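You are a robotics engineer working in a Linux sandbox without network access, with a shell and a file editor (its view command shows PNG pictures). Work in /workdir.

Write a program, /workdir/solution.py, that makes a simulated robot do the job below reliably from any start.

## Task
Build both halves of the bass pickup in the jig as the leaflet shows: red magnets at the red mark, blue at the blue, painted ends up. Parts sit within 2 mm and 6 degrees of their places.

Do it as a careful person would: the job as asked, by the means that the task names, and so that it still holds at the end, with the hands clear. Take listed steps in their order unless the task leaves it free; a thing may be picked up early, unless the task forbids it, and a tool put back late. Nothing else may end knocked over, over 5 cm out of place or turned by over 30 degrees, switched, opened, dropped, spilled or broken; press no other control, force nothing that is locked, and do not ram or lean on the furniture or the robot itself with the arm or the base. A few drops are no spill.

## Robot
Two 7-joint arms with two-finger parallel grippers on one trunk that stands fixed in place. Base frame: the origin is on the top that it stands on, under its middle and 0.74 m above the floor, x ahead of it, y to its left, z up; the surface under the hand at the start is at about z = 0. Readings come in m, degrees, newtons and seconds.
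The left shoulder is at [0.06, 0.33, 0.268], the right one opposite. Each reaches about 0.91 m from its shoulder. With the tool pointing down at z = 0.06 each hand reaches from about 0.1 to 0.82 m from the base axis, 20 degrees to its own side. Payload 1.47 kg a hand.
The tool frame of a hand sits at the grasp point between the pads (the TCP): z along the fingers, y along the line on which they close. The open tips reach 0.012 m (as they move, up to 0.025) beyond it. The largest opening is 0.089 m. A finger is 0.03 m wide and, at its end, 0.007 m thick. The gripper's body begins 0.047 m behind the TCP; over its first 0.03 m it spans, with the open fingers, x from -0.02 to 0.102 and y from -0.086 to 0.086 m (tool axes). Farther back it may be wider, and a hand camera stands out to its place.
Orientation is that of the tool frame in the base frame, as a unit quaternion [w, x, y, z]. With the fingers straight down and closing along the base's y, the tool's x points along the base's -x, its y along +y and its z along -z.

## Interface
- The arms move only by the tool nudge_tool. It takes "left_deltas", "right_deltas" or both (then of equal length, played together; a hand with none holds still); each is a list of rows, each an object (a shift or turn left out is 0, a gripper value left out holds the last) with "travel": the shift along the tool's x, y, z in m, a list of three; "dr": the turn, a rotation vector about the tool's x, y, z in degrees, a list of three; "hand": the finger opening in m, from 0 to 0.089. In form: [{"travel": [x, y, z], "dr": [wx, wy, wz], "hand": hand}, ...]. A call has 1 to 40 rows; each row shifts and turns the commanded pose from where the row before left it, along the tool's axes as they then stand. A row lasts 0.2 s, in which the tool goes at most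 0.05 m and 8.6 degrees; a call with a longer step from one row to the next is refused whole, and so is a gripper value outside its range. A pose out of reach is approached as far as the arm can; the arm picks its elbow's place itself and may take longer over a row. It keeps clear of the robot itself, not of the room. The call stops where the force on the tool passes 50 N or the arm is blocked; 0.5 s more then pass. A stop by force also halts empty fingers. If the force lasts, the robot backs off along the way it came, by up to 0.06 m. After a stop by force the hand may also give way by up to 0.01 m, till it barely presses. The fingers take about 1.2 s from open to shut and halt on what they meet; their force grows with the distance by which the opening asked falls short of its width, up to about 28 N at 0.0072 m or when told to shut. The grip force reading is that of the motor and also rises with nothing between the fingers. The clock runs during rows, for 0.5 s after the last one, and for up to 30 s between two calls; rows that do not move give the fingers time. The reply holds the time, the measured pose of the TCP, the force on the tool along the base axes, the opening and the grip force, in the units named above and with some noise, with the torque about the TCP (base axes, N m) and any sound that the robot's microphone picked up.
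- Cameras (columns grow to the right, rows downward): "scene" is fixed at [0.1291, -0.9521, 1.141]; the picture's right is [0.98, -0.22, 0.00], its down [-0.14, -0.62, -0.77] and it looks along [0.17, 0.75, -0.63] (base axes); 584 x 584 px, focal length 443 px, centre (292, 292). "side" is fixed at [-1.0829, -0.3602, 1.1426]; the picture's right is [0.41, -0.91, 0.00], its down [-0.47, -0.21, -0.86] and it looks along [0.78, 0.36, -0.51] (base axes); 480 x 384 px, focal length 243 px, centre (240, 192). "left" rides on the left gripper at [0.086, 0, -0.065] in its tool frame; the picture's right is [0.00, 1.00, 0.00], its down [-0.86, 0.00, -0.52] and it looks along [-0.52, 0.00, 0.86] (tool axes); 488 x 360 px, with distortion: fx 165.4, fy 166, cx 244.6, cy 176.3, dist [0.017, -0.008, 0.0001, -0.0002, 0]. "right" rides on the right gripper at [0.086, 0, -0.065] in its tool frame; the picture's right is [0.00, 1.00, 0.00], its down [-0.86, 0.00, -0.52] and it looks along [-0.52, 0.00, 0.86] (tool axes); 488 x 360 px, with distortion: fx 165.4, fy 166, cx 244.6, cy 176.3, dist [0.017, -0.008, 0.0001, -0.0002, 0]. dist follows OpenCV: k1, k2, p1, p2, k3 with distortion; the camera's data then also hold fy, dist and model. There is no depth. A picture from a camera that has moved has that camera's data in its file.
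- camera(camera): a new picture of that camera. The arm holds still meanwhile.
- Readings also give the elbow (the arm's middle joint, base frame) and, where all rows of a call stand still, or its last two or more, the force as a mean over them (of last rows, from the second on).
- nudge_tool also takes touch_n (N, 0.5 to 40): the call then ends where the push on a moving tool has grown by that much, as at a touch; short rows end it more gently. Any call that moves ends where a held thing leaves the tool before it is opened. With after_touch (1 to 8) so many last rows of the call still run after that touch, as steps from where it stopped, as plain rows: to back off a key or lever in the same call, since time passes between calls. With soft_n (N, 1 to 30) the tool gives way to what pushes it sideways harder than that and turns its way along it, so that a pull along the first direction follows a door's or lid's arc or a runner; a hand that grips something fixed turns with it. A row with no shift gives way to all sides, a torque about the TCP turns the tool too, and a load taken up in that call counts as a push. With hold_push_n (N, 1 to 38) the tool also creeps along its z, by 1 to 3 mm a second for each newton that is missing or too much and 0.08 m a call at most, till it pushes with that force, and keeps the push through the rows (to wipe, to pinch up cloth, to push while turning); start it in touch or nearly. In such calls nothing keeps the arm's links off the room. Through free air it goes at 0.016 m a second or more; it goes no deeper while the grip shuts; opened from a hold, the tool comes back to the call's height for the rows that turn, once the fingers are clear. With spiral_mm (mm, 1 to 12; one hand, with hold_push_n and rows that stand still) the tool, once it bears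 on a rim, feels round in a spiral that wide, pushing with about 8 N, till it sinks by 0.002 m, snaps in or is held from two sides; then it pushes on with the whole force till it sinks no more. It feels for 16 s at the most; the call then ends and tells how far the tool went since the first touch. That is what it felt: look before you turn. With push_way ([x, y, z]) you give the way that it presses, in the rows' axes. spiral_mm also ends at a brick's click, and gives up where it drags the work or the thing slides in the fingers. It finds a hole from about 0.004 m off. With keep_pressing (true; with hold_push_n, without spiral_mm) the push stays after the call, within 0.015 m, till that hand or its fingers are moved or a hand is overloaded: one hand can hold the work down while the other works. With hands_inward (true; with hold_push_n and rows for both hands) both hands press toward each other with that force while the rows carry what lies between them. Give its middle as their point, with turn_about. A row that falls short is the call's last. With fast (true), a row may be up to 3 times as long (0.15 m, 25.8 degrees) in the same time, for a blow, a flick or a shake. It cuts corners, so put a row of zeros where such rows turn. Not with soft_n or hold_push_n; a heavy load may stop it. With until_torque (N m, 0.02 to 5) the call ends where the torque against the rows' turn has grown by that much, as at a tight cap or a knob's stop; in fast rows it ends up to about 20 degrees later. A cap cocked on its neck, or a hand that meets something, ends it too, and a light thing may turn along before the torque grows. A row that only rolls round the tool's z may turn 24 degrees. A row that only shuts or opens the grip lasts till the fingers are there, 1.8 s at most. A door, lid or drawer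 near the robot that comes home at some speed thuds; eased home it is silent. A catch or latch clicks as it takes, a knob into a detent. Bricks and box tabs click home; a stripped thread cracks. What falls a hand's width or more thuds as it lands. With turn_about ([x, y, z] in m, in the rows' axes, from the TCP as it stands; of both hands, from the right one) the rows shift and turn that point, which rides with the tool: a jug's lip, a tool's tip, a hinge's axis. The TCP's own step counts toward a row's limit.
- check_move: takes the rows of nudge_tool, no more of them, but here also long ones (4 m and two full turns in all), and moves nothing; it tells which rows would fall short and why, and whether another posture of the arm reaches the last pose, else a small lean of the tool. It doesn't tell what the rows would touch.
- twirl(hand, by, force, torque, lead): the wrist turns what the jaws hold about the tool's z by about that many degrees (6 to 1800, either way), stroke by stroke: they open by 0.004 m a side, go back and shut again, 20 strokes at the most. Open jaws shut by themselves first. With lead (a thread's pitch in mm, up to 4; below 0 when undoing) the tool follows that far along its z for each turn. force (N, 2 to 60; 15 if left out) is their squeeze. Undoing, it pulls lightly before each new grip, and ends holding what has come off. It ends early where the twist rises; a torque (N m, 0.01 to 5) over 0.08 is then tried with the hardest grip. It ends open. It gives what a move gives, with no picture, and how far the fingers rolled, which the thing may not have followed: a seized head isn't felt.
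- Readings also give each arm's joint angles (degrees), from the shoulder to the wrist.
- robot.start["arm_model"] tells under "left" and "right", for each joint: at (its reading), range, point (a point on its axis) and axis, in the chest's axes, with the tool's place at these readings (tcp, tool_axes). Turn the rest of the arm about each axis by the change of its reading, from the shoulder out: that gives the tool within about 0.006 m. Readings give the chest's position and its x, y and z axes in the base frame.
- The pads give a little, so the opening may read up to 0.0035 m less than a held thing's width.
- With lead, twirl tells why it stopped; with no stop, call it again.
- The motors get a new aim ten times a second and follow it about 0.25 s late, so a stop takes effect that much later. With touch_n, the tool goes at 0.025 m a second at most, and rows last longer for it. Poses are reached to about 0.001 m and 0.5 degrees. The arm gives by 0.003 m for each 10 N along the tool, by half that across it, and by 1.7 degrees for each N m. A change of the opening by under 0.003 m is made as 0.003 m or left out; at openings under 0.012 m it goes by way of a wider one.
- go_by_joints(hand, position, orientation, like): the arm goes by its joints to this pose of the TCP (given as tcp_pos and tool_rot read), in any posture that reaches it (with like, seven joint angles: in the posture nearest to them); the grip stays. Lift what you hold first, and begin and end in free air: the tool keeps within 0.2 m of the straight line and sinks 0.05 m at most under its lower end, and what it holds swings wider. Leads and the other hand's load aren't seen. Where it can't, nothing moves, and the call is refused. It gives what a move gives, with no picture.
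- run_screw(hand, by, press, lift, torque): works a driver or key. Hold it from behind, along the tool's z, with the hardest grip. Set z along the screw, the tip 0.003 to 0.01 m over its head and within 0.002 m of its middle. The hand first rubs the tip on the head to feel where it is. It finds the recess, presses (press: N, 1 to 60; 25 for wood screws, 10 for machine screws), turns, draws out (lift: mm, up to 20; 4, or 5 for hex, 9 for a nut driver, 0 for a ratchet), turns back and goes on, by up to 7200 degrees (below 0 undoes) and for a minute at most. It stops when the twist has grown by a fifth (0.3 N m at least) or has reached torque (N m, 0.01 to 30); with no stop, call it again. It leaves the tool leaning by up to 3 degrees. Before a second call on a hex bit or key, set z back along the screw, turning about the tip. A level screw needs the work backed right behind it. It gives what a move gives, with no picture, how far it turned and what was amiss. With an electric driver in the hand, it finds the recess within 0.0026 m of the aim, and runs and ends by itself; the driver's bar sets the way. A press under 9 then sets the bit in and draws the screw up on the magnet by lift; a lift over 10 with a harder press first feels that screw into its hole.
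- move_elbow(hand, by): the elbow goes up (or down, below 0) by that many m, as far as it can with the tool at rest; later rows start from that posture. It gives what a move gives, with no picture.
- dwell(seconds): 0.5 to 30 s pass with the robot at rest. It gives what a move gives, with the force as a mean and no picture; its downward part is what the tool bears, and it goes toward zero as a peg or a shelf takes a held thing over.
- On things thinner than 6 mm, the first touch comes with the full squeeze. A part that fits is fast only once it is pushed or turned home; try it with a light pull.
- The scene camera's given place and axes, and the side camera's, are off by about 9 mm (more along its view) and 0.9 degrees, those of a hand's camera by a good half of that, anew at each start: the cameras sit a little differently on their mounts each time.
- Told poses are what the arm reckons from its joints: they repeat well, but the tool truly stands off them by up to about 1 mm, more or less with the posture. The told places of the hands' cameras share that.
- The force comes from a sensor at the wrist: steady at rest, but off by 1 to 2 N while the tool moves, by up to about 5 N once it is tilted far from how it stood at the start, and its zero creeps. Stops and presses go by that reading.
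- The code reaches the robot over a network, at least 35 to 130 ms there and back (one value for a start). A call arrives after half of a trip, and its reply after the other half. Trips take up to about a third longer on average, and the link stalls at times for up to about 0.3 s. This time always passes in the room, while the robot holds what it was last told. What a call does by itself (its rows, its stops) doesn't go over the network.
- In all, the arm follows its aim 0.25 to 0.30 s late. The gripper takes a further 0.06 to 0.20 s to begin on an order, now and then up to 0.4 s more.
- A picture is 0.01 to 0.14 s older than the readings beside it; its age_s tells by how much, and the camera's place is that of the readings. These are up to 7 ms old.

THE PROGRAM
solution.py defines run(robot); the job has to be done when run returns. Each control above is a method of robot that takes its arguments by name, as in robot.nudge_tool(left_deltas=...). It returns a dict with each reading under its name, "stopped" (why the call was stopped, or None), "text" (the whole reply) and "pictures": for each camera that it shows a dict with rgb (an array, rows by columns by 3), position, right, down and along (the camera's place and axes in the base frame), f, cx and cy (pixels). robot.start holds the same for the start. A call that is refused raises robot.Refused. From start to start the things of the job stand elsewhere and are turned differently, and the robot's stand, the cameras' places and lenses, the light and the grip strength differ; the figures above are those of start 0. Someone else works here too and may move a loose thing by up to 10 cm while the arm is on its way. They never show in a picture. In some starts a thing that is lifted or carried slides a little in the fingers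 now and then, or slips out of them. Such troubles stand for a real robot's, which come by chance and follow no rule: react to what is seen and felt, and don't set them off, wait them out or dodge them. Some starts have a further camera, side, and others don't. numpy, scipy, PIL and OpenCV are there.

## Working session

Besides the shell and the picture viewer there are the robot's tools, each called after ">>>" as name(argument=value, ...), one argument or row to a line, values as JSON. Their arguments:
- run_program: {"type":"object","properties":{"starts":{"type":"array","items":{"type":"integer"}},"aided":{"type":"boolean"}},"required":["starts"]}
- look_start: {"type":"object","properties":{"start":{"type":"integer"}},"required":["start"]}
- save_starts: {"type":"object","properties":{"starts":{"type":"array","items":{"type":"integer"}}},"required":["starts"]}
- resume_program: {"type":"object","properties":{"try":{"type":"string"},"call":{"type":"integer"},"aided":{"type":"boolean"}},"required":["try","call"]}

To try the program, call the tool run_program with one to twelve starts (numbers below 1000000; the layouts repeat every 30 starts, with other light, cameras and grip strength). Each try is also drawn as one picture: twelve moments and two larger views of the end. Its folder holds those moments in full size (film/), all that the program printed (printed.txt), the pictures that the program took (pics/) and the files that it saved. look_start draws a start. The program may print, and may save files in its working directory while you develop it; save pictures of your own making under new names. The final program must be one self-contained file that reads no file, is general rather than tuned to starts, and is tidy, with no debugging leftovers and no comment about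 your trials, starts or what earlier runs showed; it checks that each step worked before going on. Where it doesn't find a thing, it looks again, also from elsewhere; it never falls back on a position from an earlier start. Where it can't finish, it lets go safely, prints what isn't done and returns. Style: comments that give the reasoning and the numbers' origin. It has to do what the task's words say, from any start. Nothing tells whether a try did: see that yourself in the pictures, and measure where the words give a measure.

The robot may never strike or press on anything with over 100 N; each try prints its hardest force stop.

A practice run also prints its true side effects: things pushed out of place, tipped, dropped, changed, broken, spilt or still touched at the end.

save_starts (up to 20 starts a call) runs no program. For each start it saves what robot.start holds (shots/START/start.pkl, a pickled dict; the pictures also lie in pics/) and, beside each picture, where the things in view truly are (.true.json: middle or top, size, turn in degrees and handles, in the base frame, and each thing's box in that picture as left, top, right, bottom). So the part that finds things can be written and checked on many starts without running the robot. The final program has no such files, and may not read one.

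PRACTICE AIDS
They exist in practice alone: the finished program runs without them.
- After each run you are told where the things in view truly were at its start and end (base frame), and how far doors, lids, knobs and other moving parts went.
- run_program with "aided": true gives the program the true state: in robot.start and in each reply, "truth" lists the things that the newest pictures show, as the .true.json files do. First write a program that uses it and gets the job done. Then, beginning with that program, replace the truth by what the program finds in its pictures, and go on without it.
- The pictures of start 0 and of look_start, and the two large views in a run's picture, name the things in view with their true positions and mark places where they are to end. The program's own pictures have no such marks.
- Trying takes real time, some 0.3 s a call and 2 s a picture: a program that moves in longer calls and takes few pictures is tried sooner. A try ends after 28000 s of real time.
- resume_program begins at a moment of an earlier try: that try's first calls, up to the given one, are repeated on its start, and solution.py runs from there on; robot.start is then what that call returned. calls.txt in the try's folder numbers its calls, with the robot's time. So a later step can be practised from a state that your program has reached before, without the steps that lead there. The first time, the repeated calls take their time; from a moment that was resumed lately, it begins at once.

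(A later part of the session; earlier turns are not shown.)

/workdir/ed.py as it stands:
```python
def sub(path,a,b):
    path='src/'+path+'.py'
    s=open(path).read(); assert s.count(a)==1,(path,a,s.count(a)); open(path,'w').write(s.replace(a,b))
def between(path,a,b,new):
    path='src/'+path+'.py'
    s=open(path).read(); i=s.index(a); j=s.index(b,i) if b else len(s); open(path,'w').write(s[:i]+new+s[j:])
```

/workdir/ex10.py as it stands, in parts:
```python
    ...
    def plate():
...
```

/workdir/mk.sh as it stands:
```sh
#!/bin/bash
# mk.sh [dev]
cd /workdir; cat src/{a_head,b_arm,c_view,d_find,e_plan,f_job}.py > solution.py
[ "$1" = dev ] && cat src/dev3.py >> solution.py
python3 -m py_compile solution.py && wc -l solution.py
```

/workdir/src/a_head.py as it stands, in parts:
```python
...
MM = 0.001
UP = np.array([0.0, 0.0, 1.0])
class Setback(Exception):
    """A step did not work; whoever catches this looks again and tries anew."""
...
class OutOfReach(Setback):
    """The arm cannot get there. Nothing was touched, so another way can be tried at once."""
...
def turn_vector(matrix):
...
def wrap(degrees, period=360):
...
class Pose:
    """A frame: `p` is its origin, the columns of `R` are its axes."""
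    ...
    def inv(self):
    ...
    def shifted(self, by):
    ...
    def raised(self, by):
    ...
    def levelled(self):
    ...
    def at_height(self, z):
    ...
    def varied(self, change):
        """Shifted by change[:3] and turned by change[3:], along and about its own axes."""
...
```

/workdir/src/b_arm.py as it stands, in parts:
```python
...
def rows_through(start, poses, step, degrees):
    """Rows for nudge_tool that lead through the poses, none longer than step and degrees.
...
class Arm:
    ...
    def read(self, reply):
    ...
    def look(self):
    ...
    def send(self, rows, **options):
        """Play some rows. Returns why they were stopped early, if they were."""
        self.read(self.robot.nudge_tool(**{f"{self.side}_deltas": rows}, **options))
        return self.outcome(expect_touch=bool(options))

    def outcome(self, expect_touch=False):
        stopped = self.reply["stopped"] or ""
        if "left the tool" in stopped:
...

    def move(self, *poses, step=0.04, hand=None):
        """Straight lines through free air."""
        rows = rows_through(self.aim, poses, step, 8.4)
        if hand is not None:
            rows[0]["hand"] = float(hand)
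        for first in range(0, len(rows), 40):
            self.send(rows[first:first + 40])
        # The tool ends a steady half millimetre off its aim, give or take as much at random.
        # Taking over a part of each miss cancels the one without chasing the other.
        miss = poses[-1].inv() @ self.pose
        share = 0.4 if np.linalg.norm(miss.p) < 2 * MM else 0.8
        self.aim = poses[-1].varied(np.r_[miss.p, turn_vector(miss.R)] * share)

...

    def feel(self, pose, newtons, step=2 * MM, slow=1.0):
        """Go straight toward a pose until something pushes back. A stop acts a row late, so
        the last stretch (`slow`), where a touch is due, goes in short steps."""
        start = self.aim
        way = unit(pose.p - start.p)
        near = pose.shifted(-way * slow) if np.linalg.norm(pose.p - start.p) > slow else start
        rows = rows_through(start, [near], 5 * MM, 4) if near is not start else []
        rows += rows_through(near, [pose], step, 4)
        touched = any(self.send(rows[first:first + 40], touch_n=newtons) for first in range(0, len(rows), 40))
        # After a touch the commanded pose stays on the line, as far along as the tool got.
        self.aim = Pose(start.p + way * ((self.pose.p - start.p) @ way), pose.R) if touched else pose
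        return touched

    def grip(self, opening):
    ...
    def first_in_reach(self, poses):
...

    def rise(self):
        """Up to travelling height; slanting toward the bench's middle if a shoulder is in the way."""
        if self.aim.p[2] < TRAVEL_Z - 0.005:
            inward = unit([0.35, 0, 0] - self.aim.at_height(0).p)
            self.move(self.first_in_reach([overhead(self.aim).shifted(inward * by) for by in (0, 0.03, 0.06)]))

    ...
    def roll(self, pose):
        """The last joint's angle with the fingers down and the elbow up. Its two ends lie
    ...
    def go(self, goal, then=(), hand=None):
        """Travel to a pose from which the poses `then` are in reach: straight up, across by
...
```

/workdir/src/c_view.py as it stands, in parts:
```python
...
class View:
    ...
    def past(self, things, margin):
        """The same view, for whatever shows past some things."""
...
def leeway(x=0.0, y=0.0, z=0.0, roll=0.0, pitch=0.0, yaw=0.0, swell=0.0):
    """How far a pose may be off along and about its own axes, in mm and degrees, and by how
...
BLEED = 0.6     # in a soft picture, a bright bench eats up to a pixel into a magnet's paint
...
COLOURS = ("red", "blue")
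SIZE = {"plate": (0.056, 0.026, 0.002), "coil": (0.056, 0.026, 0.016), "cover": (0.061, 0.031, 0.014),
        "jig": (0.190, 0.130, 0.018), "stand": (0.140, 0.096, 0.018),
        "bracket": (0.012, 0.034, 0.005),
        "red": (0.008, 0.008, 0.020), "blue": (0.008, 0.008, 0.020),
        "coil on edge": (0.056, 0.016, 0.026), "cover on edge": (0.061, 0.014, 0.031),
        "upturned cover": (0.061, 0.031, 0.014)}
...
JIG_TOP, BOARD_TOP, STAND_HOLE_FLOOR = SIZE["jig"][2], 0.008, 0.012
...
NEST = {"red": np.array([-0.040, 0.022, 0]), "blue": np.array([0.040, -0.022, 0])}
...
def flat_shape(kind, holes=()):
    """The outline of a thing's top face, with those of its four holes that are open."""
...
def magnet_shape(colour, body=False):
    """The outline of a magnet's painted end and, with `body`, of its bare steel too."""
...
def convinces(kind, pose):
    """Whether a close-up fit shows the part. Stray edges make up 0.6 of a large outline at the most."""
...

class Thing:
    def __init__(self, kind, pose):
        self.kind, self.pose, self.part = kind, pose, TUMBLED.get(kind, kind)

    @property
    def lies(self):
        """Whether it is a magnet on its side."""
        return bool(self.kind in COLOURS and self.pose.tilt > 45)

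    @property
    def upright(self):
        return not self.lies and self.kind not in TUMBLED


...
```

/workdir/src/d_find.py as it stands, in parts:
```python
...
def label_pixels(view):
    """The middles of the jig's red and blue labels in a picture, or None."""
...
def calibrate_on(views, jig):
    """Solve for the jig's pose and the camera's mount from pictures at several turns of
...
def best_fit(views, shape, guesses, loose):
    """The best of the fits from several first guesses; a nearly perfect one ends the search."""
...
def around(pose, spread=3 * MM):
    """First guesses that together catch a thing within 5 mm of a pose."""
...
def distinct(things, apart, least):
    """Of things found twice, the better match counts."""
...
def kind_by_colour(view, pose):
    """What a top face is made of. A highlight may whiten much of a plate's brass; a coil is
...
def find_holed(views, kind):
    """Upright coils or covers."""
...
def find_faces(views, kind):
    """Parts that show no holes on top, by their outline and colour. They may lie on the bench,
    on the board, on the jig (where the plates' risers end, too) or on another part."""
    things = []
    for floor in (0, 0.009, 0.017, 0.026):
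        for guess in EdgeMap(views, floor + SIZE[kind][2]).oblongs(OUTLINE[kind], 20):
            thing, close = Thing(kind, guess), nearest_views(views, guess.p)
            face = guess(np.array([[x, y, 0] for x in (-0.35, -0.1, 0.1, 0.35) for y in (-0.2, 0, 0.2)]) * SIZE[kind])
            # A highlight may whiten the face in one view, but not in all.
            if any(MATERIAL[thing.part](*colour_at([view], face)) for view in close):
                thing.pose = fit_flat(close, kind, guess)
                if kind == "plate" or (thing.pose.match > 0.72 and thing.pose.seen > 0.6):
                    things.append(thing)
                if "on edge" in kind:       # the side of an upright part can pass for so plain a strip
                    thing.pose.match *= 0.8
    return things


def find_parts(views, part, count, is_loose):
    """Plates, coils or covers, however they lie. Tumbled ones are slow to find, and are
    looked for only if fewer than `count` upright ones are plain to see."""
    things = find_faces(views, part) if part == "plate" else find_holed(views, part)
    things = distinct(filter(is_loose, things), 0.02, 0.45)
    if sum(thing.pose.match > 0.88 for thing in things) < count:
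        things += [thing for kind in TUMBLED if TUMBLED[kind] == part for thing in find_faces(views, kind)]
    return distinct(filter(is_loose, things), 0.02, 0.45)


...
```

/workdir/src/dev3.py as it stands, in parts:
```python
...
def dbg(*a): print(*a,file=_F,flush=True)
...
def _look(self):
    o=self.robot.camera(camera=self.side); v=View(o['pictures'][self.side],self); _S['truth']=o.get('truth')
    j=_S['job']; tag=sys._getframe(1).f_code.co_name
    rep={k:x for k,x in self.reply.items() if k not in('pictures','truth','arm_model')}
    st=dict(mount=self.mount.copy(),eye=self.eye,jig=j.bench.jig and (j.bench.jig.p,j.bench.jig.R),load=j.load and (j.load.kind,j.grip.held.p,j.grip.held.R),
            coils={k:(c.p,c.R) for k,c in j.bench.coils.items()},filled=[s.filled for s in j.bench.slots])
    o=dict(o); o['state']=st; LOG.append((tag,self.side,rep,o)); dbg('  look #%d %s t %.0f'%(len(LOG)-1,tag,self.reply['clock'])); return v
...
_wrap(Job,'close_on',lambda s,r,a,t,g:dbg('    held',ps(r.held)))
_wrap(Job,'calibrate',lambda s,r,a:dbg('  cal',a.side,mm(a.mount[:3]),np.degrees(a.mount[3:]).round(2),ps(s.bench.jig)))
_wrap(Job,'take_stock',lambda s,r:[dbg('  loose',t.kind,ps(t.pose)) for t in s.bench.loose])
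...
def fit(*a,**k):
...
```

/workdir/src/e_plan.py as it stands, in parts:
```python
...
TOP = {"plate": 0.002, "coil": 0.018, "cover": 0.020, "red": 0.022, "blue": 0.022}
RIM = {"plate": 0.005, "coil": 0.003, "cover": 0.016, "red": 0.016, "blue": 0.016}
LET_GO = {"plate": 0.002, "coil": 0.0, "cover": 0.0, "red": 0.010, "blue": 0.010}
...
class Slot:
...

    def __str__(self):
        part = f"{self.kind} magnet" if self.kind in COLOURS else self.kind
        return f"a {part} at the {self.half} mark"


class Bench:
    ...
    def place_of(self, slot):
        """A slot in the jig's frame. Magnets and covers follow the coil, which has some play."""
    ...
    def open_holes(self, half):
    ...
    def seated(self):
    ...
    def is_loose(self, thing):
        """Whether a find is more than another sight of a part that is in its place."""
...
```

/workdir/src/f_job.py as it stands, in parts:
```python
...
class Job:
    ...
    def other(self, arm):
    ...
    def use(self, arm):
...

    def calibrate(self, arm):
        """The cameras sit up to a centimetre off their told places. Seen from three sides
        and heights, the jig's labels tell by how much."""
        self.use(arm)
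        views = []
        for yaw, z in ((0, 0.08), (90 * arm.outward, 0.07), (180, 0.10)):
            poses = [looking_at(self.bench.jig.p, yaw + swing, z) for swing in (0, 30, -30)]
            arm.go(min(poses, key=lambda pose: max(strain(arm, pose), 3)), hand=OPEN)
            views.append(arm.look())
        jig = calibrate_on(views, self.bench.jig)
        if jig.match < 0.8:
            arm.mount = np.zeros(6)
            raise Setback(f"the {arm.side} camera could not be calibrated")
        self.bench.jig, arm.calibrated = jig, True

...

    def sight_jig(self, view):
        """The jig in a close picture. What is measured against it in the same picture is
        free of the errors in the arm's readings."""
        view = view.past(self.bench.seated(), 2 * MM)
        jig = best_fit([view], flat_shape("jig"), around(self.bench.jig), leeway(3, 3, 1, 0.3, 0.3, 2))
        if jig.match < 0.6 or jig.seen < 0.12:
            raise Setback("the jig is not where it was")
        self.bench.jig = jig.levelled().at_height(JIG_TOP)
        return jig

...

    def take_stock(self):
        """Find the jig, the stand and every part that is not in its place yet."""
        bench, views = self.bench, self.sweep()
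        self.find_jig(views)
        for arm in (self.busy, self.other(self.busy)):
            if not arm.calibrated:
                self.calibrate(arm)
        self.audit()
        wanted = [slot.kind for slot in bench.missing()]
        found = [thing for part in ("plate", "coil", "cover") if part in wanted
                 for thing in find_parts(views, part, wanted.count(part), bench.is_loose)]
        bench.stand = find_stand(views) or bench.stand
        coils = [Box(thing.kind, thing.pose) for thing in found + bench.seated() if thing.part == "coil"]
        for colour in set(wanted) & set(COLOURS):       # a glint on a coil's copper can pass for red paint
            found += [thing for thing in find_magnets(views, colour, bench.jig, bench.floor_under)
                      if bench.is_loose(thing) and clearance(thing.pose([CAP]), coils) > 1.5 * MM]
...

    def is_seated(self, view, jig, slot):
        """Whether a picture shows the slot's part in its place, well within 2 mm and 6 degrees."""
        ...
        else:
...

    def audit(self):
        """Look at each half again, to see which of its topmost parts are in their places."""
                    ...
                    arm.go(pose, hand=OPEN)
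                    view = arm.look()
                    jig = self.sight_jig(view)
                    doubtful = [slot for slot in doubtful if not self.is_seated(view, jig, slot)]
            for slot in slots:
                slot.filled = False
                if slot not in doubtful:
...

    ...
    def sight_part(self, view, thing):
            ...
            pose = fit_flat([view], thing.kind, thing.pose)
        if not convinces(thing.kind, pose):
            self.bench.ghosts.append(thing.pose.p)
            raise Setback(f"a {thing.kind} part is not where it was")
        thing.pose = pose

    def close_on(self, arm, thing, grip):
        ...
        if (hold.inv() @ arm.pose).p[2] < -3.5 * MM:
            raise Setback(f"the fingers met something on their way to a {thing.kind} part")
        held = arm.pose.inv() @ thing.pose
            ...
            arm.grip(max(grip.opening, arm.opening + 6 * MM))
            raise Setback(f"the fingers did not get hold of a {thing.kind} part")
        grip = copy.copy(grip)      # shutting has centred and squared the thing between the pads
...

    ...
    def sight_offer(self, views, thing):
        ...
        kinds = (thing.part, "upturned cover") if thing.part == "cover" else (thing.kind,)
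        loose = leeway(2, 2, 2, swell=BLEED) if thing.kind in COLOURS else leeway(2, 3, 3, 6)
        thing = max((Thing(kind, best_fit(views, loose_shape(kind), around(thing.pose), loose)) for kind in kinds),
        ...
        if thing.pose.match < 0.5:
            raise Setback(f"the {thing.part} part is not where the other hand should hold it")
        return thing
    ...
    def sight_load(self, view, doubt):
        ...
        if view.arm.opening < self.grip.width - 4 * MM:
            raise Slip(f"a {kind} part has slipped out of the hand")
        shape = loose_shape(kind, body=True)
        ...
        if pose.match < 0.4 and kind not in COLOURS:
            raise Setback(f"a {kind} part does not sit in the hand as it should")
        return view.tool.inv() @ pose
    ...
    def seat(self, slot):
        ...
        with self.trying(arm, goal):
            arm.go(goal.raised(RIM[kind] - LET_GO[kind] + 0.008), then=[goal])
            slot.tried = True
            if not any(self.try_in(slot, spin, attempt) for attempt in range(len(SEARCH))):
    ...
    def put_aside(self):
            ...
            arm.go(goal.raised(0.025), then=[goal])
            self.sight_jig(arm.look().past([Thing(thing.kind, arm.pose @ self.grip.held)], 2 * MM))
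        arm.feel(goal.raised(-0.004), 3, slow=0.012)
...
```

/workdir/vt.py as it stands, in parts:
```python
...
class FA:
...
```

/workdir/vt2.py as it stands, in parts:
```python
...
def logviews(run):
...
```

```bash
cd /workdir && ls runs/ | tr '\n' ' '; du -sh runs; df -h . | tail -1; cat > t25.py <<'E'
from vt2 import *
import glob,os
def truejig(V):
    for v in V:
        for t in v.truth or []:
            if 'jig' in t['name']: return t
for run in sys.argv[1:]:
    try: V=logviews(run)
    except Exception as e: print(run,'x'); continue
    T=truejig(V)
    for side in('left','right'):
        a=FA(side); S=[v for v in V[:8] if v.arm.side==side]; C=[v for v in V if v.tag=='calibrate' and v.arm.side==side][:3]
        for v in S+C: v.arm=a
        guess=C[0].jig; out=[]
        for extra in([],S):
            a.mount=np.zeros(6)
            ex=[v for v in extra if label_pixels(v) is not None]
            J=calibrate_on(C+ex,guess)
            # survey consistency: match of jig in each survey view; close views
            mc=fit(C,flat_shape('jig'),J,leeway(.01,.01,.01),(1.5,)).match
            out.append('%d yaw %+.2f d %s m %.2f mc %.2f mount %s %s'%(len(ex),wrap(J.yaw-T['yaw'],180),((J.p-T['centre'])*1000)[:2].round(1),J.match,mc,(a.mount[:3]*1000).round(1),np.degrees(a.mount[3:]).round(2)))
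        print(run,side[0],' | '.join(out))
E
python3 t25.py $(ls runs | grep "^03[0-2]\|^02[3-9]")
```

```text
003_start1 004_start1 005_start1 006_start1 007_start1 008_start1 009_start1 010_start1 011_start12 011_start16 011_start19 011_start2 011_start20 011_start21 012_start1 013_start1 013_start13 013_start19 014_start13 015_start0 015_start10 015_start11 015_start15 015_start19 015_start20 015_start23 015_start28 015_start5 016_start10 016_start19 016_start21 017_start0 017_start19 018_start19 019_start10 019_start19 019_start21 020_start21 021_start21 022_start1 022_start12 022_start21 023_start12 023_start34 023_start38 023_start46 023_start47 023_start53 024_start12 025_start0 026_start5 027_start0 027_start12 027_start46 027_start5 028_start9 029_start9 030_start0 030_start16 030_start46 030_start5 031_start10 031_start12 031_start19 032_start10 032_start12 032_start28 032_start34 2.6G	runs
/dev/vda        252G  4.1G   78G   6% /
023_start12 l 0 yaw +0.28 d [0.2 0.4] m 1.00 mc 1.00 mount [ 1.2  0.6 -5. ] [-0.32  0.17  0.08] | 1 yaw +0.05 d [0.2 0.4] m 1.00 mc 1.00 mount [ 1.5  0.7 -5. ] [-0.31  0.01  0.27]
023_start12 r 0 yaw +0.04 d [-0.1  0.6] m 1.00 mc 1.00 mount [ 1.6 -5.5  2.7] [-0.04  0.21  0.13] | 2 yaw +0.20 d [0.  0.6] m 1.00 mc 1.00 mount [ 1.8 -5.5  2.7] [-0.04  0.18 -0.05]
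023_start34 l 0 yaw +0.28 d [-0.2 -0.5] m 1.00 mc 1.00 mount [-4.4  3.8 -0.4] [ 0.22 -0.43 -0.2 ] | 2 yaw +0.12 d [-0.3 -0.4] m 1.00 mc 1.00 mount [-3.4  3.6 -0.6] [ 0.09 -0.82 -0.24]
023_start34 r 0 yaw +0.49 d [-0.2 -0.1] m 0.99 mc 0.99 mount [-0.1 -3.4 -4.7] [0.37 0.05 0.04] | 2 yaw +0.27 d [-0.2 -0.2] m 0.99 mc 0.99 mount [ 0.1 -3.7 -4.7] [ 0.27 -0.05  0.26]
023_start38 l 0 yaw -1.21 d [ 0.3 -0.1] m 1.00 mc 1.00 mount [1.9 4.2 3.8] [-0.37 -0.18 -0.11] | 2 yaw -0.56 d [ 0.4 -0. ] m 1.00 mc 1.00 mount [2.1 5.1 3.8] [-0.06 -0.11 -0.87]
023_start38 r 0 yaw -0.70 d [ 0.2 -0.2] m 1.00 mc 1.00 mount [ 6.   3.3 11. ] [-0.15  0.39  0.19] | 2 yaw -0.39 d [ 0.1 -0.2] m 1.00 mc 1.00 mount [ 5.3  3.7 11. ] [ 0.04  0.69 -0.03]
023_start46 l 0 yaw -0.08 d [ 0.1 -0.3] m 1.00 mc 1.00 mount [ 1.2 -1.3 -0. ] [0.35 0.45 0.26] | 2 yaw +0.02 d [ 0.1 -0.2] m 1.00 mc 1.00 mount [ 1.6 -1.1 -0. ] [0.42 0.3  0.11]
023_start46 r 0 yaw +0.21 d [-0.4 -0.2] m 1.00 mc 1.00 mount [-0.7  0.7  1.2] [0.65 0.22 0.15] | 2 yaw +0.13 d [-0.4 -0.2] m 1.00 mc 1.00 mount [-0.6  0.5  1.2] [0.6  0.2  0.23]
023_start47 l 0 yaw +0.08 d [-0.2 -0.1] m 1.00 mc 1.00 mount [ 2.1 -1.5 -0.5] [-0.34  0.39  0.2 ] | 1 yaw -0.06 d [-0.1 -0.1] m 1.00 mc 1.00 mount [ 2.4 -1.3 -0.5] [-0.26  0.28  0.3 ]
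023_start47 r 0 yaw +0.34 d [ 0.3 -0.6] m 1.00 mc 1.00 mount [  1.8  -2.3 -17.2] [0.55 0.43 0.23] | 2 yaw -0.29 d [ 0.3 -0.6] m 1.00 mc 1.00 mount [  1.4  -2.3 -17.3] [0.59 0.49 0.91]
023_start53 l 0 yaw +0.57 d [ 0.5 -0.3] m 1.00 mc 1.00 mount [-1.  -1.2 -5.1] [ 0.32 -0.03 -0.01] | 1 yaw +0.33 d [ 0.5 -0.3] m 1.00 mc 1.00 mount [-0.3 -0.5 -5.1] [ 0.54 -0.31  0.07]
023_start53 r 0 yaw -0.12 d [0.8 0.5] m 1.00 mc 1.00 mount [-0.8  1.4  2.4] [-0.14 -0.27 -0.12] | 2 yaw +0.48 d [1.  0.4] m 1.00 mc 1.00 mount [-1.4  2.1  2.4] [ 0.14  0.02 -0.69]
024_start12 x
025_start0 x
026_start5 x
027_start0 l 0 yaw -0.19 d [-0.4 -0. ] m 1.00 mc 1.00 mount [-4.5 -3.5  8.9] [ 0.17 -0.17 -0.11] | 1 yaw -0.05 d [-0.3  0. ] m 0.97 mc 1.00 mount [-4.5 -2.9  8.9] [ 0.39 -0.18 -0.28]
027_start0 r 0 yaw +0.38 d [0.6 1.1] m 1.00 mc 1.00 mount [ 3.2 -0.7 -6.3] [-0.44 -0.41 -0.3 ] | 2 yaw +0.19 d [0.6 1.1] m 1.00 mc 1.00 mount [ 3.4 -0.7 -6.3] [-0.45 -0.48 -0.14]
027_start12 l 0 yaw +0.23 d [0.2 0.4] m 1.00 mc 1.00 mount [ 0.6  0.8 -4.7] [-0.3   0.35  0.19] | 1 yaw -0.03 d [0.2 0.4] m 1.00 mc 1.00 mount [ 1.4  1.4 -4.7] [-0.11  0.02  0.34]
027_start12 r 0 yaw +0.02 d [-0.1  0.5] m 1.00 mc 1.00 mount [ 1.6 -5.8  2.7] [-0.23  0.18  0.06] | 2 yaw +0.15 d [-0.   0.5] m 1.00 mc 1.00 mount [ 1.7 -5.2  2.8] [ 0.04  0.16 -0.05]
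027_start46 l 0 yaw -0.06 d [-0.3 -0.2] m 0.98 mc 0.98 mount [ 1.4 -1.  -0.1] [0.44 0.41 0.3 ] | 2 yaw -0.02 d [-0.3 -0.2] m 0.99 mc 0.98 mount [ 1.5 -0.8 -0.1] [0.51 0.36 0.22]
027_start46 r 0 yaw +0.20 d [-0.5 -0.7] m 1.00 mc 1.00 mount [-1.1  0.4  1.1] [0.41 0.34 0.23] | 2 yaw +0.15 d [-0.4 -0.7] m 1.00 mc 1.00 mount [-1.   0.9  1.2] [0.62 0.28 0.25]
027_start5 l 0 yaw +0.10 d [0.2 0.1] m 1.00 mc 1.00 mount [-1.1 -2.7  2. ] [-0.53 -0.41 -0.27] | 1 yaw +0.16 d [0.2 0.1] m 1.00 mc 1.00 mount [-1.2 -2.8  2. ] [-0.57 -0.34 -0.29]
027_start5 r 0 yaw -0.10 d [-0.4 -0.1] m 1.00 mc 1.00 mount [-2.1 -1.6  1.7] [-0.52  0.19  0.14] | 2 yaw +0.14 d [-0.4 -0.1] m 1.00 mc 1.00 mount [-2.4 -1.3  1.7] [-0.41  0.33 -0.08]
028_start9 x
029_start9 x
030_start0 l 0 yaw -0.26 d [-0.3 -0.2] m 1.00 mc 1.00 mount [-3.8 -3.3  9.1] [ 0.27 -0.36 -0.2 ] | 1 yaw -0.09 d [-0.3 -0.2] m 0.97 mc 1.00 mount [-4.2 -3.2  9.1] [ 0.35 -0.22 -0.33]
030_start0 r 0 yaw +0.32 d [0.5 1. ] m 1.00 mc 1.00 mount [ 2.7 -1.2 -6.3] [-0.59 -0.37 -0.27] | 2 yaw +0.06 d [0.5 0.9] m 1.00 mc 1.00 mount [ 2.9 -0.9 -6.3] [-0.49 -0.48 -0.02]
030_start16 l 0 yaw +0.36 d [ 0.4 -0.2] m 1.00 mc 1.00 mount [-1.5 -0.9 -8.5] [-0.85 -0.48 -0.28] | 2 yaw -0.09 d [ 0.4 -0.2] m 1.00 mc 1.00 mount [-1.  -0.5 -8.5] [-0.7  -0.74  0.12]
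030_start16 r 0 yaw -0.47 d [ 0.2 -0.3] m 0.99 mc 0.99 mount [ 1.5  5.7 -3. ] [-0.13 -0.1  -0.2 ] | 2 yaw -0.03 d [ 0.3 -0.4] m 1.00 mc 1.00 mount [ 0.7  6.5 -2.9] [ 0.18  0.29 -0.52]
030_start46 l 0 yaw -0.03 d [-0.3 -0.2] m 1.00 mc 1.00 mount [ 1.7 -1.3 -0.3] [0.36 0.25 0.13] | 2 yaw -0.04 d [-0.3 -0.2] m 1.00 mc 1.00 mount [ 1.3 -1.1 -0.3] [0.46 0.36 0.21]
030_start46 r 0 yaw +0.23 d [-0.3 -0.6] m 1.00 mc 1.00 mount [-0.6  0.3  1.2] [0.61 0.25 0.15] | 2 yaw +0.01 d [-0.3 -0.6] m 1.00 mc 1.00 mount [-0.6  0.4  1.3] [0.68 0.2  0.38]
030_start5 l 0 yaw +0.12 d [ 0.3 -0.2] m 0.99 mc 0.99 mount [-1.  -3.1  2.1] [-0.54 -0.39 -0.21] | 1 yaw +0.31 d [ 0.3 -0.2] m 1.00 mc 0.99 mount [-1.1 -3.1  2.1] [-0.53 -0.34 -0.39]
030_start5 r 0 yaw -0.07 d [-0.4 -0.1] m 1.00 mc 1.00 mount [-2.1 -1.6  1.9] [-0.58  0.13  0.11] | 2 yaw +0.18 d [-0.4 -0.2] m 1.00 mc 1.00 mount [-2.6 -1.   1.8] [-0.37  0.35 -0.07]
031_start10 l 0 yaw -0.04 d [ 0.1 -0. ] m 0.99 mc 0.99 mount [-0.8  0.7  3.3] [-0.9  -0.06 -0.  ] | 2 yaw +0.02 d [0.1 0. ] m 1.00 mc 1.00 mount [-0.3  0.1  3.3] [-1.12 -0.2  -0.13]
031_start10 r 0 yaw -0.10 d [0.2 0. ] m 1.00 mc 1.00 mount [ 1.8 -0.4 -3.6] [-0.42 -0.12 -0.09] | 2 yaw -0.22 d [ 0.1 -0.1] m 0.96 mc 1.00 mount [ 1.6 -1.8 -3.6] [-0.94 -0.04  0.08]
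031_start12 l 0 yaw +0.31 d [0.2 0.2] m 1.00 mc 1.00 mount [ 1.2  0.9 -4.8] [-0.17  0.21  0.12] | 1 yaw +0.19 d [0.2 0.2] m 1.00 mc 1.00 mount [ 1.6  1.3 -4.8] [-0.07  0.06  0.18]
031_start12 r 0 yaw +0.10 d [0.  0.4] m 1.00 mc 1.00 mount [ 2.2 -5.9  2.6] [-0.19  0.02 -0.04] | 2 yaw +0.04 d [0.1 0.4] m 1.00 mc 1.00 mount [ 2.4 -5.2  2.6] [ 0.1  -0.04 -0.  ]
031_start19 l 0 yaw -0.38 d [-0.5  0.1] m 1.00 mc 1.00 mount [-5.7  0.3  8.9] [-1.03  0.07  0.17] | 2 yaw -0.17 d [-0.5  0.1] m 1.00 mc 1.00 mount [-6.   0.3  8.9] [-1.05  0.2   0.01]
031_start19 r 0 yaw -0.10 d [-0.8 -0.2] m 1.00 mc 1.00 mount [ 6.9 -2.5  6.8] [-0.13 -0.16 -0.23] | 2 yaw -0.08 d [-0.8 -0.2] m 1.00 mc 0.99 mount [ 6.3 -2.7  6.8] [-0.2   0.09 -0.16]
032_start10 l 0 yaw -0.02 d [ 0.4 -0.3] m 0.98 mc 0.98 mount [-0.8 -1.   3.4] [-1.4  -0.16 -0.04] | 2 yaw -0.11 d [ 0.4 -0.2] m 0.99 mc 0.98 mount [-0.1 -1.5  3.3] [-1.63 -0.42 -0.06]
032_start10 r 0 yaw -0.14 d [0.1 0.1] m 1.00 mc 1.00 mount [ 1.5 -0.8 -3.4] [-0.55 -0.   -0.02] | 2 yaw -0.23 d [0.1 0.1] m 0.99 mc 1.00 mount [ 1.3 -1.2 -3.4] [-0.7   0.03  0.11]
032_start12 l 0 yaw +0.23 d [-0.   0.3] m 1.00 mc 1.00 mount [ 1.5  0.8 -5.1] [-0.24  0.14  0.09] | 1 yaw +0.05 d [0.  0.3] m 1.00 mc 1.00 mount [ 1.8  1.  -5.1] [-0.17  0.    0.22]
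032_start12 r 0 yaw +0.00 d [0.  0.4] m 1.00 mc 1.00 mount [ 1.4 -5.4  2.9] [-0.03  0.17  0.14] | 2 yaw +0.11 d [0.1 0.4] m 1.00 mc 1.00 mount [ 1.5 -5.2  2.9] [0.06 0.15 0.02]
032_start28 l 0 yaw +0.71 d [-0.4  0.1] m 0.99 mc 0.99 mount [ 3.3 -1.7  4.8] [-0.17  0.12  0.04] | 2 yaw -0.03 d [-0.4  0.1] m 0.99 mc 0.98 mount [ 3.5 -1.6  4.9] [-0.1  -0.07  0.75]
032_start28 r 0 yaw +0.53 d [-0.2  0.5] m 0.99 mc 0.99 mount [-3.6  3.8 -0.8] [-0.04  0.12  0.09] | 2 yaw +0.14 d [-0.1  0.5] m 0.99 mc 0.99 mount [-3.   4.1 -0.8] [ 0.07 -0.14  0.37]
032_start34 l 0 yaw +0.32 d [-0.1 -0.5] m 1.00 mc 1.00 mount [-4.5  3.8 -0.5] [ 0.24 -0.45 -0.25] | 2 yaw +0.10 d [-0.2 -0.4] m 1.00 mc 1.00 mount [-3.5  2.8 -0.7] [-0.16 -0.84 -0.18]
032_start34 r 0 yaw +0.52 d [-0.1  0.3] m 1.00 mc 1.00 mount [-0.3 -3.7 -4.7] [0.22 0.07 0.05] | 2 yaw +0.19 d [-0.1  0.2] m 1.00 mc 1.00 mount [-0.1 -3.4 -4.7] [ 0.32 -0.02  0.37]
```

```bash
cd /workdir && grep -n "TRY plate 0 False" runs/032_start28/dbg.txt | head -1; awk '/PLAN a plate at the blue/{c++} c==1' runs/032_start28/dbg.txt | cut -c1-220 | head -48; grep -n "passed its limit" runs/032_start28/calls.txt | cut -c1-400; head -5 runs/032_start28/calls.txt | cut -c1-300
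```

```text
148:    TRY plate 0 False
PLAN a plate at the blue mark  right plate cost 15.3 drawback 3.8 [280.9, 298.4, 10.7] yaw -99.7 tilt 0.0 real 927
  look #39 take t 380
    part [280.6, 303.3, 15.3] yaw -100.7 tilt 0.0 m 0.73 s 1.00 TRUE d [21.6, 163.3, -2.7] yaw -92.0 tilt 0
    feel False short [-0.6, -0.3, 0.5] p [281.8, 311.8, 39.0] f [0.3, 0.8, -0.5] w 36.0
    grip p [282.1, 312.6, 38.9] f [0.3, 0.6, -0.5] w 25.9
    held [-14.5, 0.0, 20.6] yaw 180.0 tilt 15.0
  done take
  look #40 try_in t 391
    load [-14.1, 0.4, 20.5] yaw 178.5 tilt 14.9 m 0.58 blind TRUE d [-40.4, 83.4, 15.9] yaw -35.0 tilt 0
    jig [279.2, -56.1, 18.1] yaw 145.3 tilt 0.0 m 1.00 s 0.15
    settle miss [0.3, 0.3, -1.2] 0.31
    feel True short [2.0, 0.1, -6.7] p [251.9, -10.3, 50.1] f [0.1, 1.3, -0.2] w 25.9
    TRY plate 0 False
  look #41 try_in t 395
    load [-1.2, 0.3, 13.0] yaw 179.8 tilt 10.6 m 0.63 blind TRUE d [-40.9, 81.1, 13.2] yaw -35.0 tilt 0
    jig [279.7, -55.8, 18.1] yaw 145.8 tilt 0.0 m 0.95 s 0.19
    STOP stopped in row 2 (right hand): the force on the tool passed its limit at 63 N (the readings are from after the stop); the commanded pose is now the measured one t 398.3
  !! try_in the right arm was stopped in row 2 (right hand): the force on the tool passed its limit at 63 N (the readings are from after the stop)
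  !! seat the right arm was stopped in row 2 (right hand): the force on the tool passed its limit at 63 N (the readings are from after the stop)
    grip p [259.8, -15.9, 109.8] f [-0.1, 1.1, -0.7] w 25.9
  look #42 recover t 402
  look #43 recover t 405
  done recover
  look #44 try_in t 413
    load [0.5, 0.3, 8.6] yaw 179.6 tilt 6.6 m 0.93 blind TRUE d [-40.9, 82.7, 13.0] yaw -35.0 tilt 0
    jig [278.5, -56.6, 18.0] yaw 145.4 tilt 0.2 m 0.99 s 0.69
    STOP stopped in row 2 (right hand): the force on the tool passed its limit at 126 N (the readings are from after the stop); the commanded pose is now the measured one t 415.9
  !! try_in the right arm was stopped in row 2 (right hand): the force on the tool passed its limit at 126 N (the readings are from after the stop)
  !! seat the right arm was stopped in row 2 (right hand): the force on the tool passed its limit at 126 N (the readings are from after the stop)
    grip p [259.3, -15.6, 110.2] f [-0.6, 0.1, -0.6] w 25.9
  look #45 recover t 424
  look #46 recover t 426
  done recover
  look #47 try_in t 429
    load [-1.3, 0.1, 9.1] yaw 178.8 tilt 4.5 m 0.61 blind TRUE d [-40.5, 82.8, 12.3] yaw -35.0 tilt 0
    jig [279.4, -55.7, 18.2] yaw 145.6 tilt 0.0 m 1.00 s 0.16
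    STOP stopped in row 2 (right hand): the force on the tool passed its limit at 56 N (the readings are from after the stop); the commanded pose is now the measured one t 432.0
  !! try_in the right arm was stopped in row 2 (right hand): the force on the tool passed its limit at 56 N (the readings are from after the stop)
  !! seat the right arm was stopped in row 2 (right hand): the force on the tool passed its limit at 56 N (the readings are from after the stop)
    grip p [254.2, -10.6, 109.3] f [0.1, 0.7, -0.4] w 25.9
  look #48 recover t 436
  look #49 recover t 438
  done recover
  look #50 put_aside t 441
    jig [278.6, -56.0, 18.4] yaw 145.4 tilt 0.1 m 1.00 s 0.49
    feel True short [2.1, 0.3, -7.9] p [215.2, -54.2, 47.8] f [-0.2, 1.2, 0.4] w 25.9
    grip p [215.2, -54.6, 48.7] f [0.0, 1.1, 0.1] w 32.9
  done put_aside
1 4.8 s go_by_joints
2 4.9 s check_move
3 5.7 s nudge_tool
4 7.5 s go_by_joints
5 7.6 s check_move
```

```bash
cd /workdir && cp -r src src_bak_0630 && cat > e1.py <<'E'
from ed import *
# guarded moves
between('b_arm','    def move(self, *poses','    def feel(','''    def move(self, *poses, step=0.04, hand=None, **guard):
        """Straight lines through free air; with `touch_n`, through air that ought to be free."""
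        rows = rows_through(self.aim, poses, step, 8.4)
        if hand is not None:
            rows[0]["hand"] = float(hand)
        for first in range(0, len(rows), 40):
            if self.send(rows[first:first + 40], **guard):
                self.aim = self.pose
                raise Setback(f"the {self.side} hand met something on its way")
        # The tool ends a steady half millimetre off its aim, give or take as much at random.
        # Taking over a part of each miss cancels the one without chasing the other.
        miss = poses[-1].inv() @ self.pose
        share = 0.4 if np.linalg.norm(miss.p) < 2 * MM else 0.8
        self.aim = poses[-1].varied(np.r_[miss.p, turn_vector(miss.R)] * share)

    def settle(self, goal):
        """Come down onto a pose, and again from a little higher if that left the tool beside it."""
        self.move(goal, step=4 * MM, touch_n=10)
        for _ in range(3):
            if np.linalg.norm((self.pose.p - goal.p)[:2]) > 0.35 * MM:
                self.move(goal.raised(2 * MM), goal, touch_n=10)

''')
sub('b_arm','''        self.read(self.robot.nudge_tool(**{f"{self.side}_deltas": rows}, **options))
''','''        try:
            self.read(self.robot.nudge_tool(**{f"{self.side}_deltas": rows}, **options))
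        except self.robot.Refused as refusal:
            raise OutOfReach(f"the {self.side} arm refused a move: {refusal}") from None
''')
sub('b_arm','''    def rise(self):''','''    def look_twice(self):
        """Pictures from here and from 50 mm aside. One alone can't tell a tilt of 3 degrees from none."""
        first = self.look()
        self.move(self.first_in_reach([self.aim @ Pose([0, aside, 0]) for aside in (0.05, -0.05)]))
        return [first, self.look()]

    def rise(self):''')
# calibration with the survey's views
sub('f_job','''    def calibrate(self, arm):
        """The cameras sit up to a centimetre off their told places. Seen from three sides
        and heights, the jig's labels tell by how much."""
        self.use(arm)
        views = []
''','''    def calibrate(self, arm, survey):
        """The cameras sit up to a centimetre off their told places. Seen from three sides and
        heights, the jig's labels tell by how much; seen from far aside, also the camera's roll."""
        self.use(arm)
        views = [view for view in survey if view.arm is arm and label_pixels(view) is not None]
''')
sub('f_job','self.calibrate(arm)','self.calibrate(arm, views)')
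between('f_job','    def sight_jig(','    def take_stock(','''    def sight_jig(self, views):
        """The jig in close pictures. What is measured against it in the same pictures is
        free of the errors in the arm's readings."""
        views = [view.past(self.bench.seated(), 2 * MM) for view in views]
        jig = best_fit(views, flat_shape("jig"), around(self.bench.jig), leeway(3, 3, 1, 0.3, 0.3, 2))
        if jig.match < 0.6 or jig.seen < 0.12:
            raise Setback("the jig is not where it was")
        self.bench.jig = jig.levelled().at_height(JIG_TOP)
        return jig

    def sight_coil(self, views, jig, half):
        """Follow a coil within the play of its nest."""
        bench, top = self.bench, UP * TOP["coil"]
        coil = fit(views, flat_shape("coil", bench.open_holes(half)), jig @ bench.coils[half].shifted(top),
                   leeway(0.7, 0.7, 0.2, 0, 0, 1), (2.5, 1.5, 1.5))
        if coil.match > 0.5:
            bench.coils[half] = (jig.inv() @ coil).levelled().at_height(0)

''')
between('f_job','    def is_seated(','    def audit(','''    def is_seated(self, views, jig, slot):
        """Whether pictures show the slot's part in its place, well within 2 mm and 6 degrees."""
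        bench = self.bench
        if slot.kind in COLOURS:
            want = jig @ bench.place_of(slot)
            pose = fit(views, magnet_shape(slot.kind), want, leeway(1, 1, swell=BLEED), (2.5, 1.5, 1.5))
        else:
            want = jig @ Pose(NEST[slot.half] + UP * TOP[slot.kind])
            holes = bench.open_holes(slot.half) if slot.kind == "coil" else ()
            pose = best_fit(views, flat_shape(slot.kind, holes), around(want, 1.5 * MM), leeway(1.5, 1.5, 1.5, 3, 3, 3))
        off = want.inv() @ pose
        # With one end on a bracket, a part tilts by 3 degrees or more.
        good = convinces(slot.kind, pose) and abs(off.p).max() < 1.6 * MM and off.tilt < 2.2 and abs(off.yaw) < 4
        # An empty nest has much the same outline as a plate.
        good = good and (slot.kind in COLOURS or any(kind_by_colour(view, want) == slot.kind for view in views))
        if good and slot.kind == "coil":
            self.sight_coil(views, jig, slot.half)
        return good

''')
sub('f_job','''                    view = arm.look()
                    jig = self.sight_jig(view)
                    doubtful = [slot for slot in doubtful if not self.is_seated(view, jig, slot)]''','''                    views = arm.look_twice()
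                    jig = self.sight_jig(views)
                    doubtful = [slot for slot in doubtful if not self.is_seated(views, jig, slot)]''')
sub('f_job','''        if not convinces(thing.kind, pose):
            self.bench.ghosts.append(thing.pose.p)
            raise Setback(f"a {thing.kind} part is not where it was")''','''        # A coil is as long and as wide as a plate.
        if not convinces(thing.kind, pose) or (thing.kind == "plate" and kind_by_colour(view, pose) != "plate"):
            self.bench.ghosts.append(thing.pose.p)
            raise Setback(f"a {thing} is not where it was")''')
sub('f_job','''        jig = self.sight_jig(view)
        if kind in COLOURS:
            self.sight_coil(view, jig, slot.half)
        goal =''','''        jig = self.sight_jig([view])
        if kind in COLOURS:
            self.sight_coil([view], jig, slot.half)
        goal =''')
sub('f_job','''            arm.go(goal.raised(RIM[kind] - LET_GO[kind] + 0.008), then=[goal])
''','''            above = goal.raised(RIM[kind] - LET_GO[kind] + 0.008)
            arm.go(above.raised(0.016), then=[goal])        # high enough for a load that has slid down
            arm.move(above, step=4 * MM, touch_n=10)
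''')
sub('f_job','''        view = arm.look()
        jig = self.sight_jig(view)
        if kind in COLOURS:
            self.sight_coil(view, jig, slot.half)
        if not self.is_seated(view, jig, slot):''','''        views = arm.look_twice()
        jig = self.sight_jig(views)
        if kind in COLOURS:
            self.sight_coil(views, jig, slot.half)
        if not self.is_seated(views, jig, slot):''')
sub('f_job','self.sight_jig(arm.look().past([Thing(thing.kind, arm.pose @ self.grip.held)], 2 * MM))','self.sight_jig([arm.look().past([Thing(thing.kind, arm.pose @ self.grip.held)], 2 * MM)])')
sub('f_job','leeway(2, 3, 3, 6)','leeway(2, 3, 3, 3)')
# wording
sub('c_view','''    @property
    def lies(self):''','''    def __str__(self):
        return name_of(self.part)

    @property
    def lies(self):''')
sub('c_view','class Thing:','''def name_of(part):
    return f"{part} magnet" if part in COLOURS else part


class Thing:''')
sub('e_plan','''        part = f"{self.kind} magnet" if self.kind in COLOURS else self.kind
        return f"a {part} at the {self.half} mark"''','''        return f"a {name_of(self.kind)} at the {self.half} mark"''')
sub('f_job','on their way to a {thing.kind} part','on their way to a {thing}')
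sub('f_job','get hold of a {thing.kind} part','get hold of a {thing}')
sub('f_job','the {thing.part} part is not where','the {thing} is not where')
sub('f_job','f"a {kind} part has slipped out of the hand"','f"a {self.load} has slipped out of the hand"')
sub('f_job','f"a {kind} part does not sit','f"a {self.load} does not sit')
# plausibility
sub('d_find','thing.pose.seen > 0.6','thing.pose.seen > 0.8')
sub('d_find','''    things = find_faces(views, part) if part == "plate" else find_holed(views, part)
    things = distinct(filter(is_loose, things), 0.02, 0.45)
''','''    def counts(thing):      # the holes in an upturned cover's floor make it an upright one sunk into the bench
        return is_loose(thing) and thing.pose.p[2] > SIZE[thing.kind][2] - 3 * MM

    things = find_faces(views, part) if part == "plate" else find_holed(views, part)
    things = distinct(filter(counts, things), 0.02, 0.45)
''')
sub('d_find','''    return distinct(filter(is_loose, things), 0.02, 0.45)''','''    return distinct(filter(counts, things), 0.02, 0.45)''')
sub('dev3',"lambda s,r,a:dbg('  cal'","lambda s,r,a,_:dbg('  cal'")
sub('dev3',"tag=sys._getframe(1).f_code.co_name","tag=sys._getframe(1).f_code.co_name\n    if tag=='look_twice': tag=sys._getframe(2).f_code.co_name")
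E
python3 e1.py && ./mk.sh dev && grep -n "NAMES=" t3.py && sed -i "s/^NAMES={/NAMES={'coil on edge':'wound','cover on edge':'cover','upturned cover':'cover',/" t3.py
```

```text
1836 solution.py
2:NAMES={'plate':'plate','coil':'wound','cover':'cover','red':'north','blue':'south'}
```

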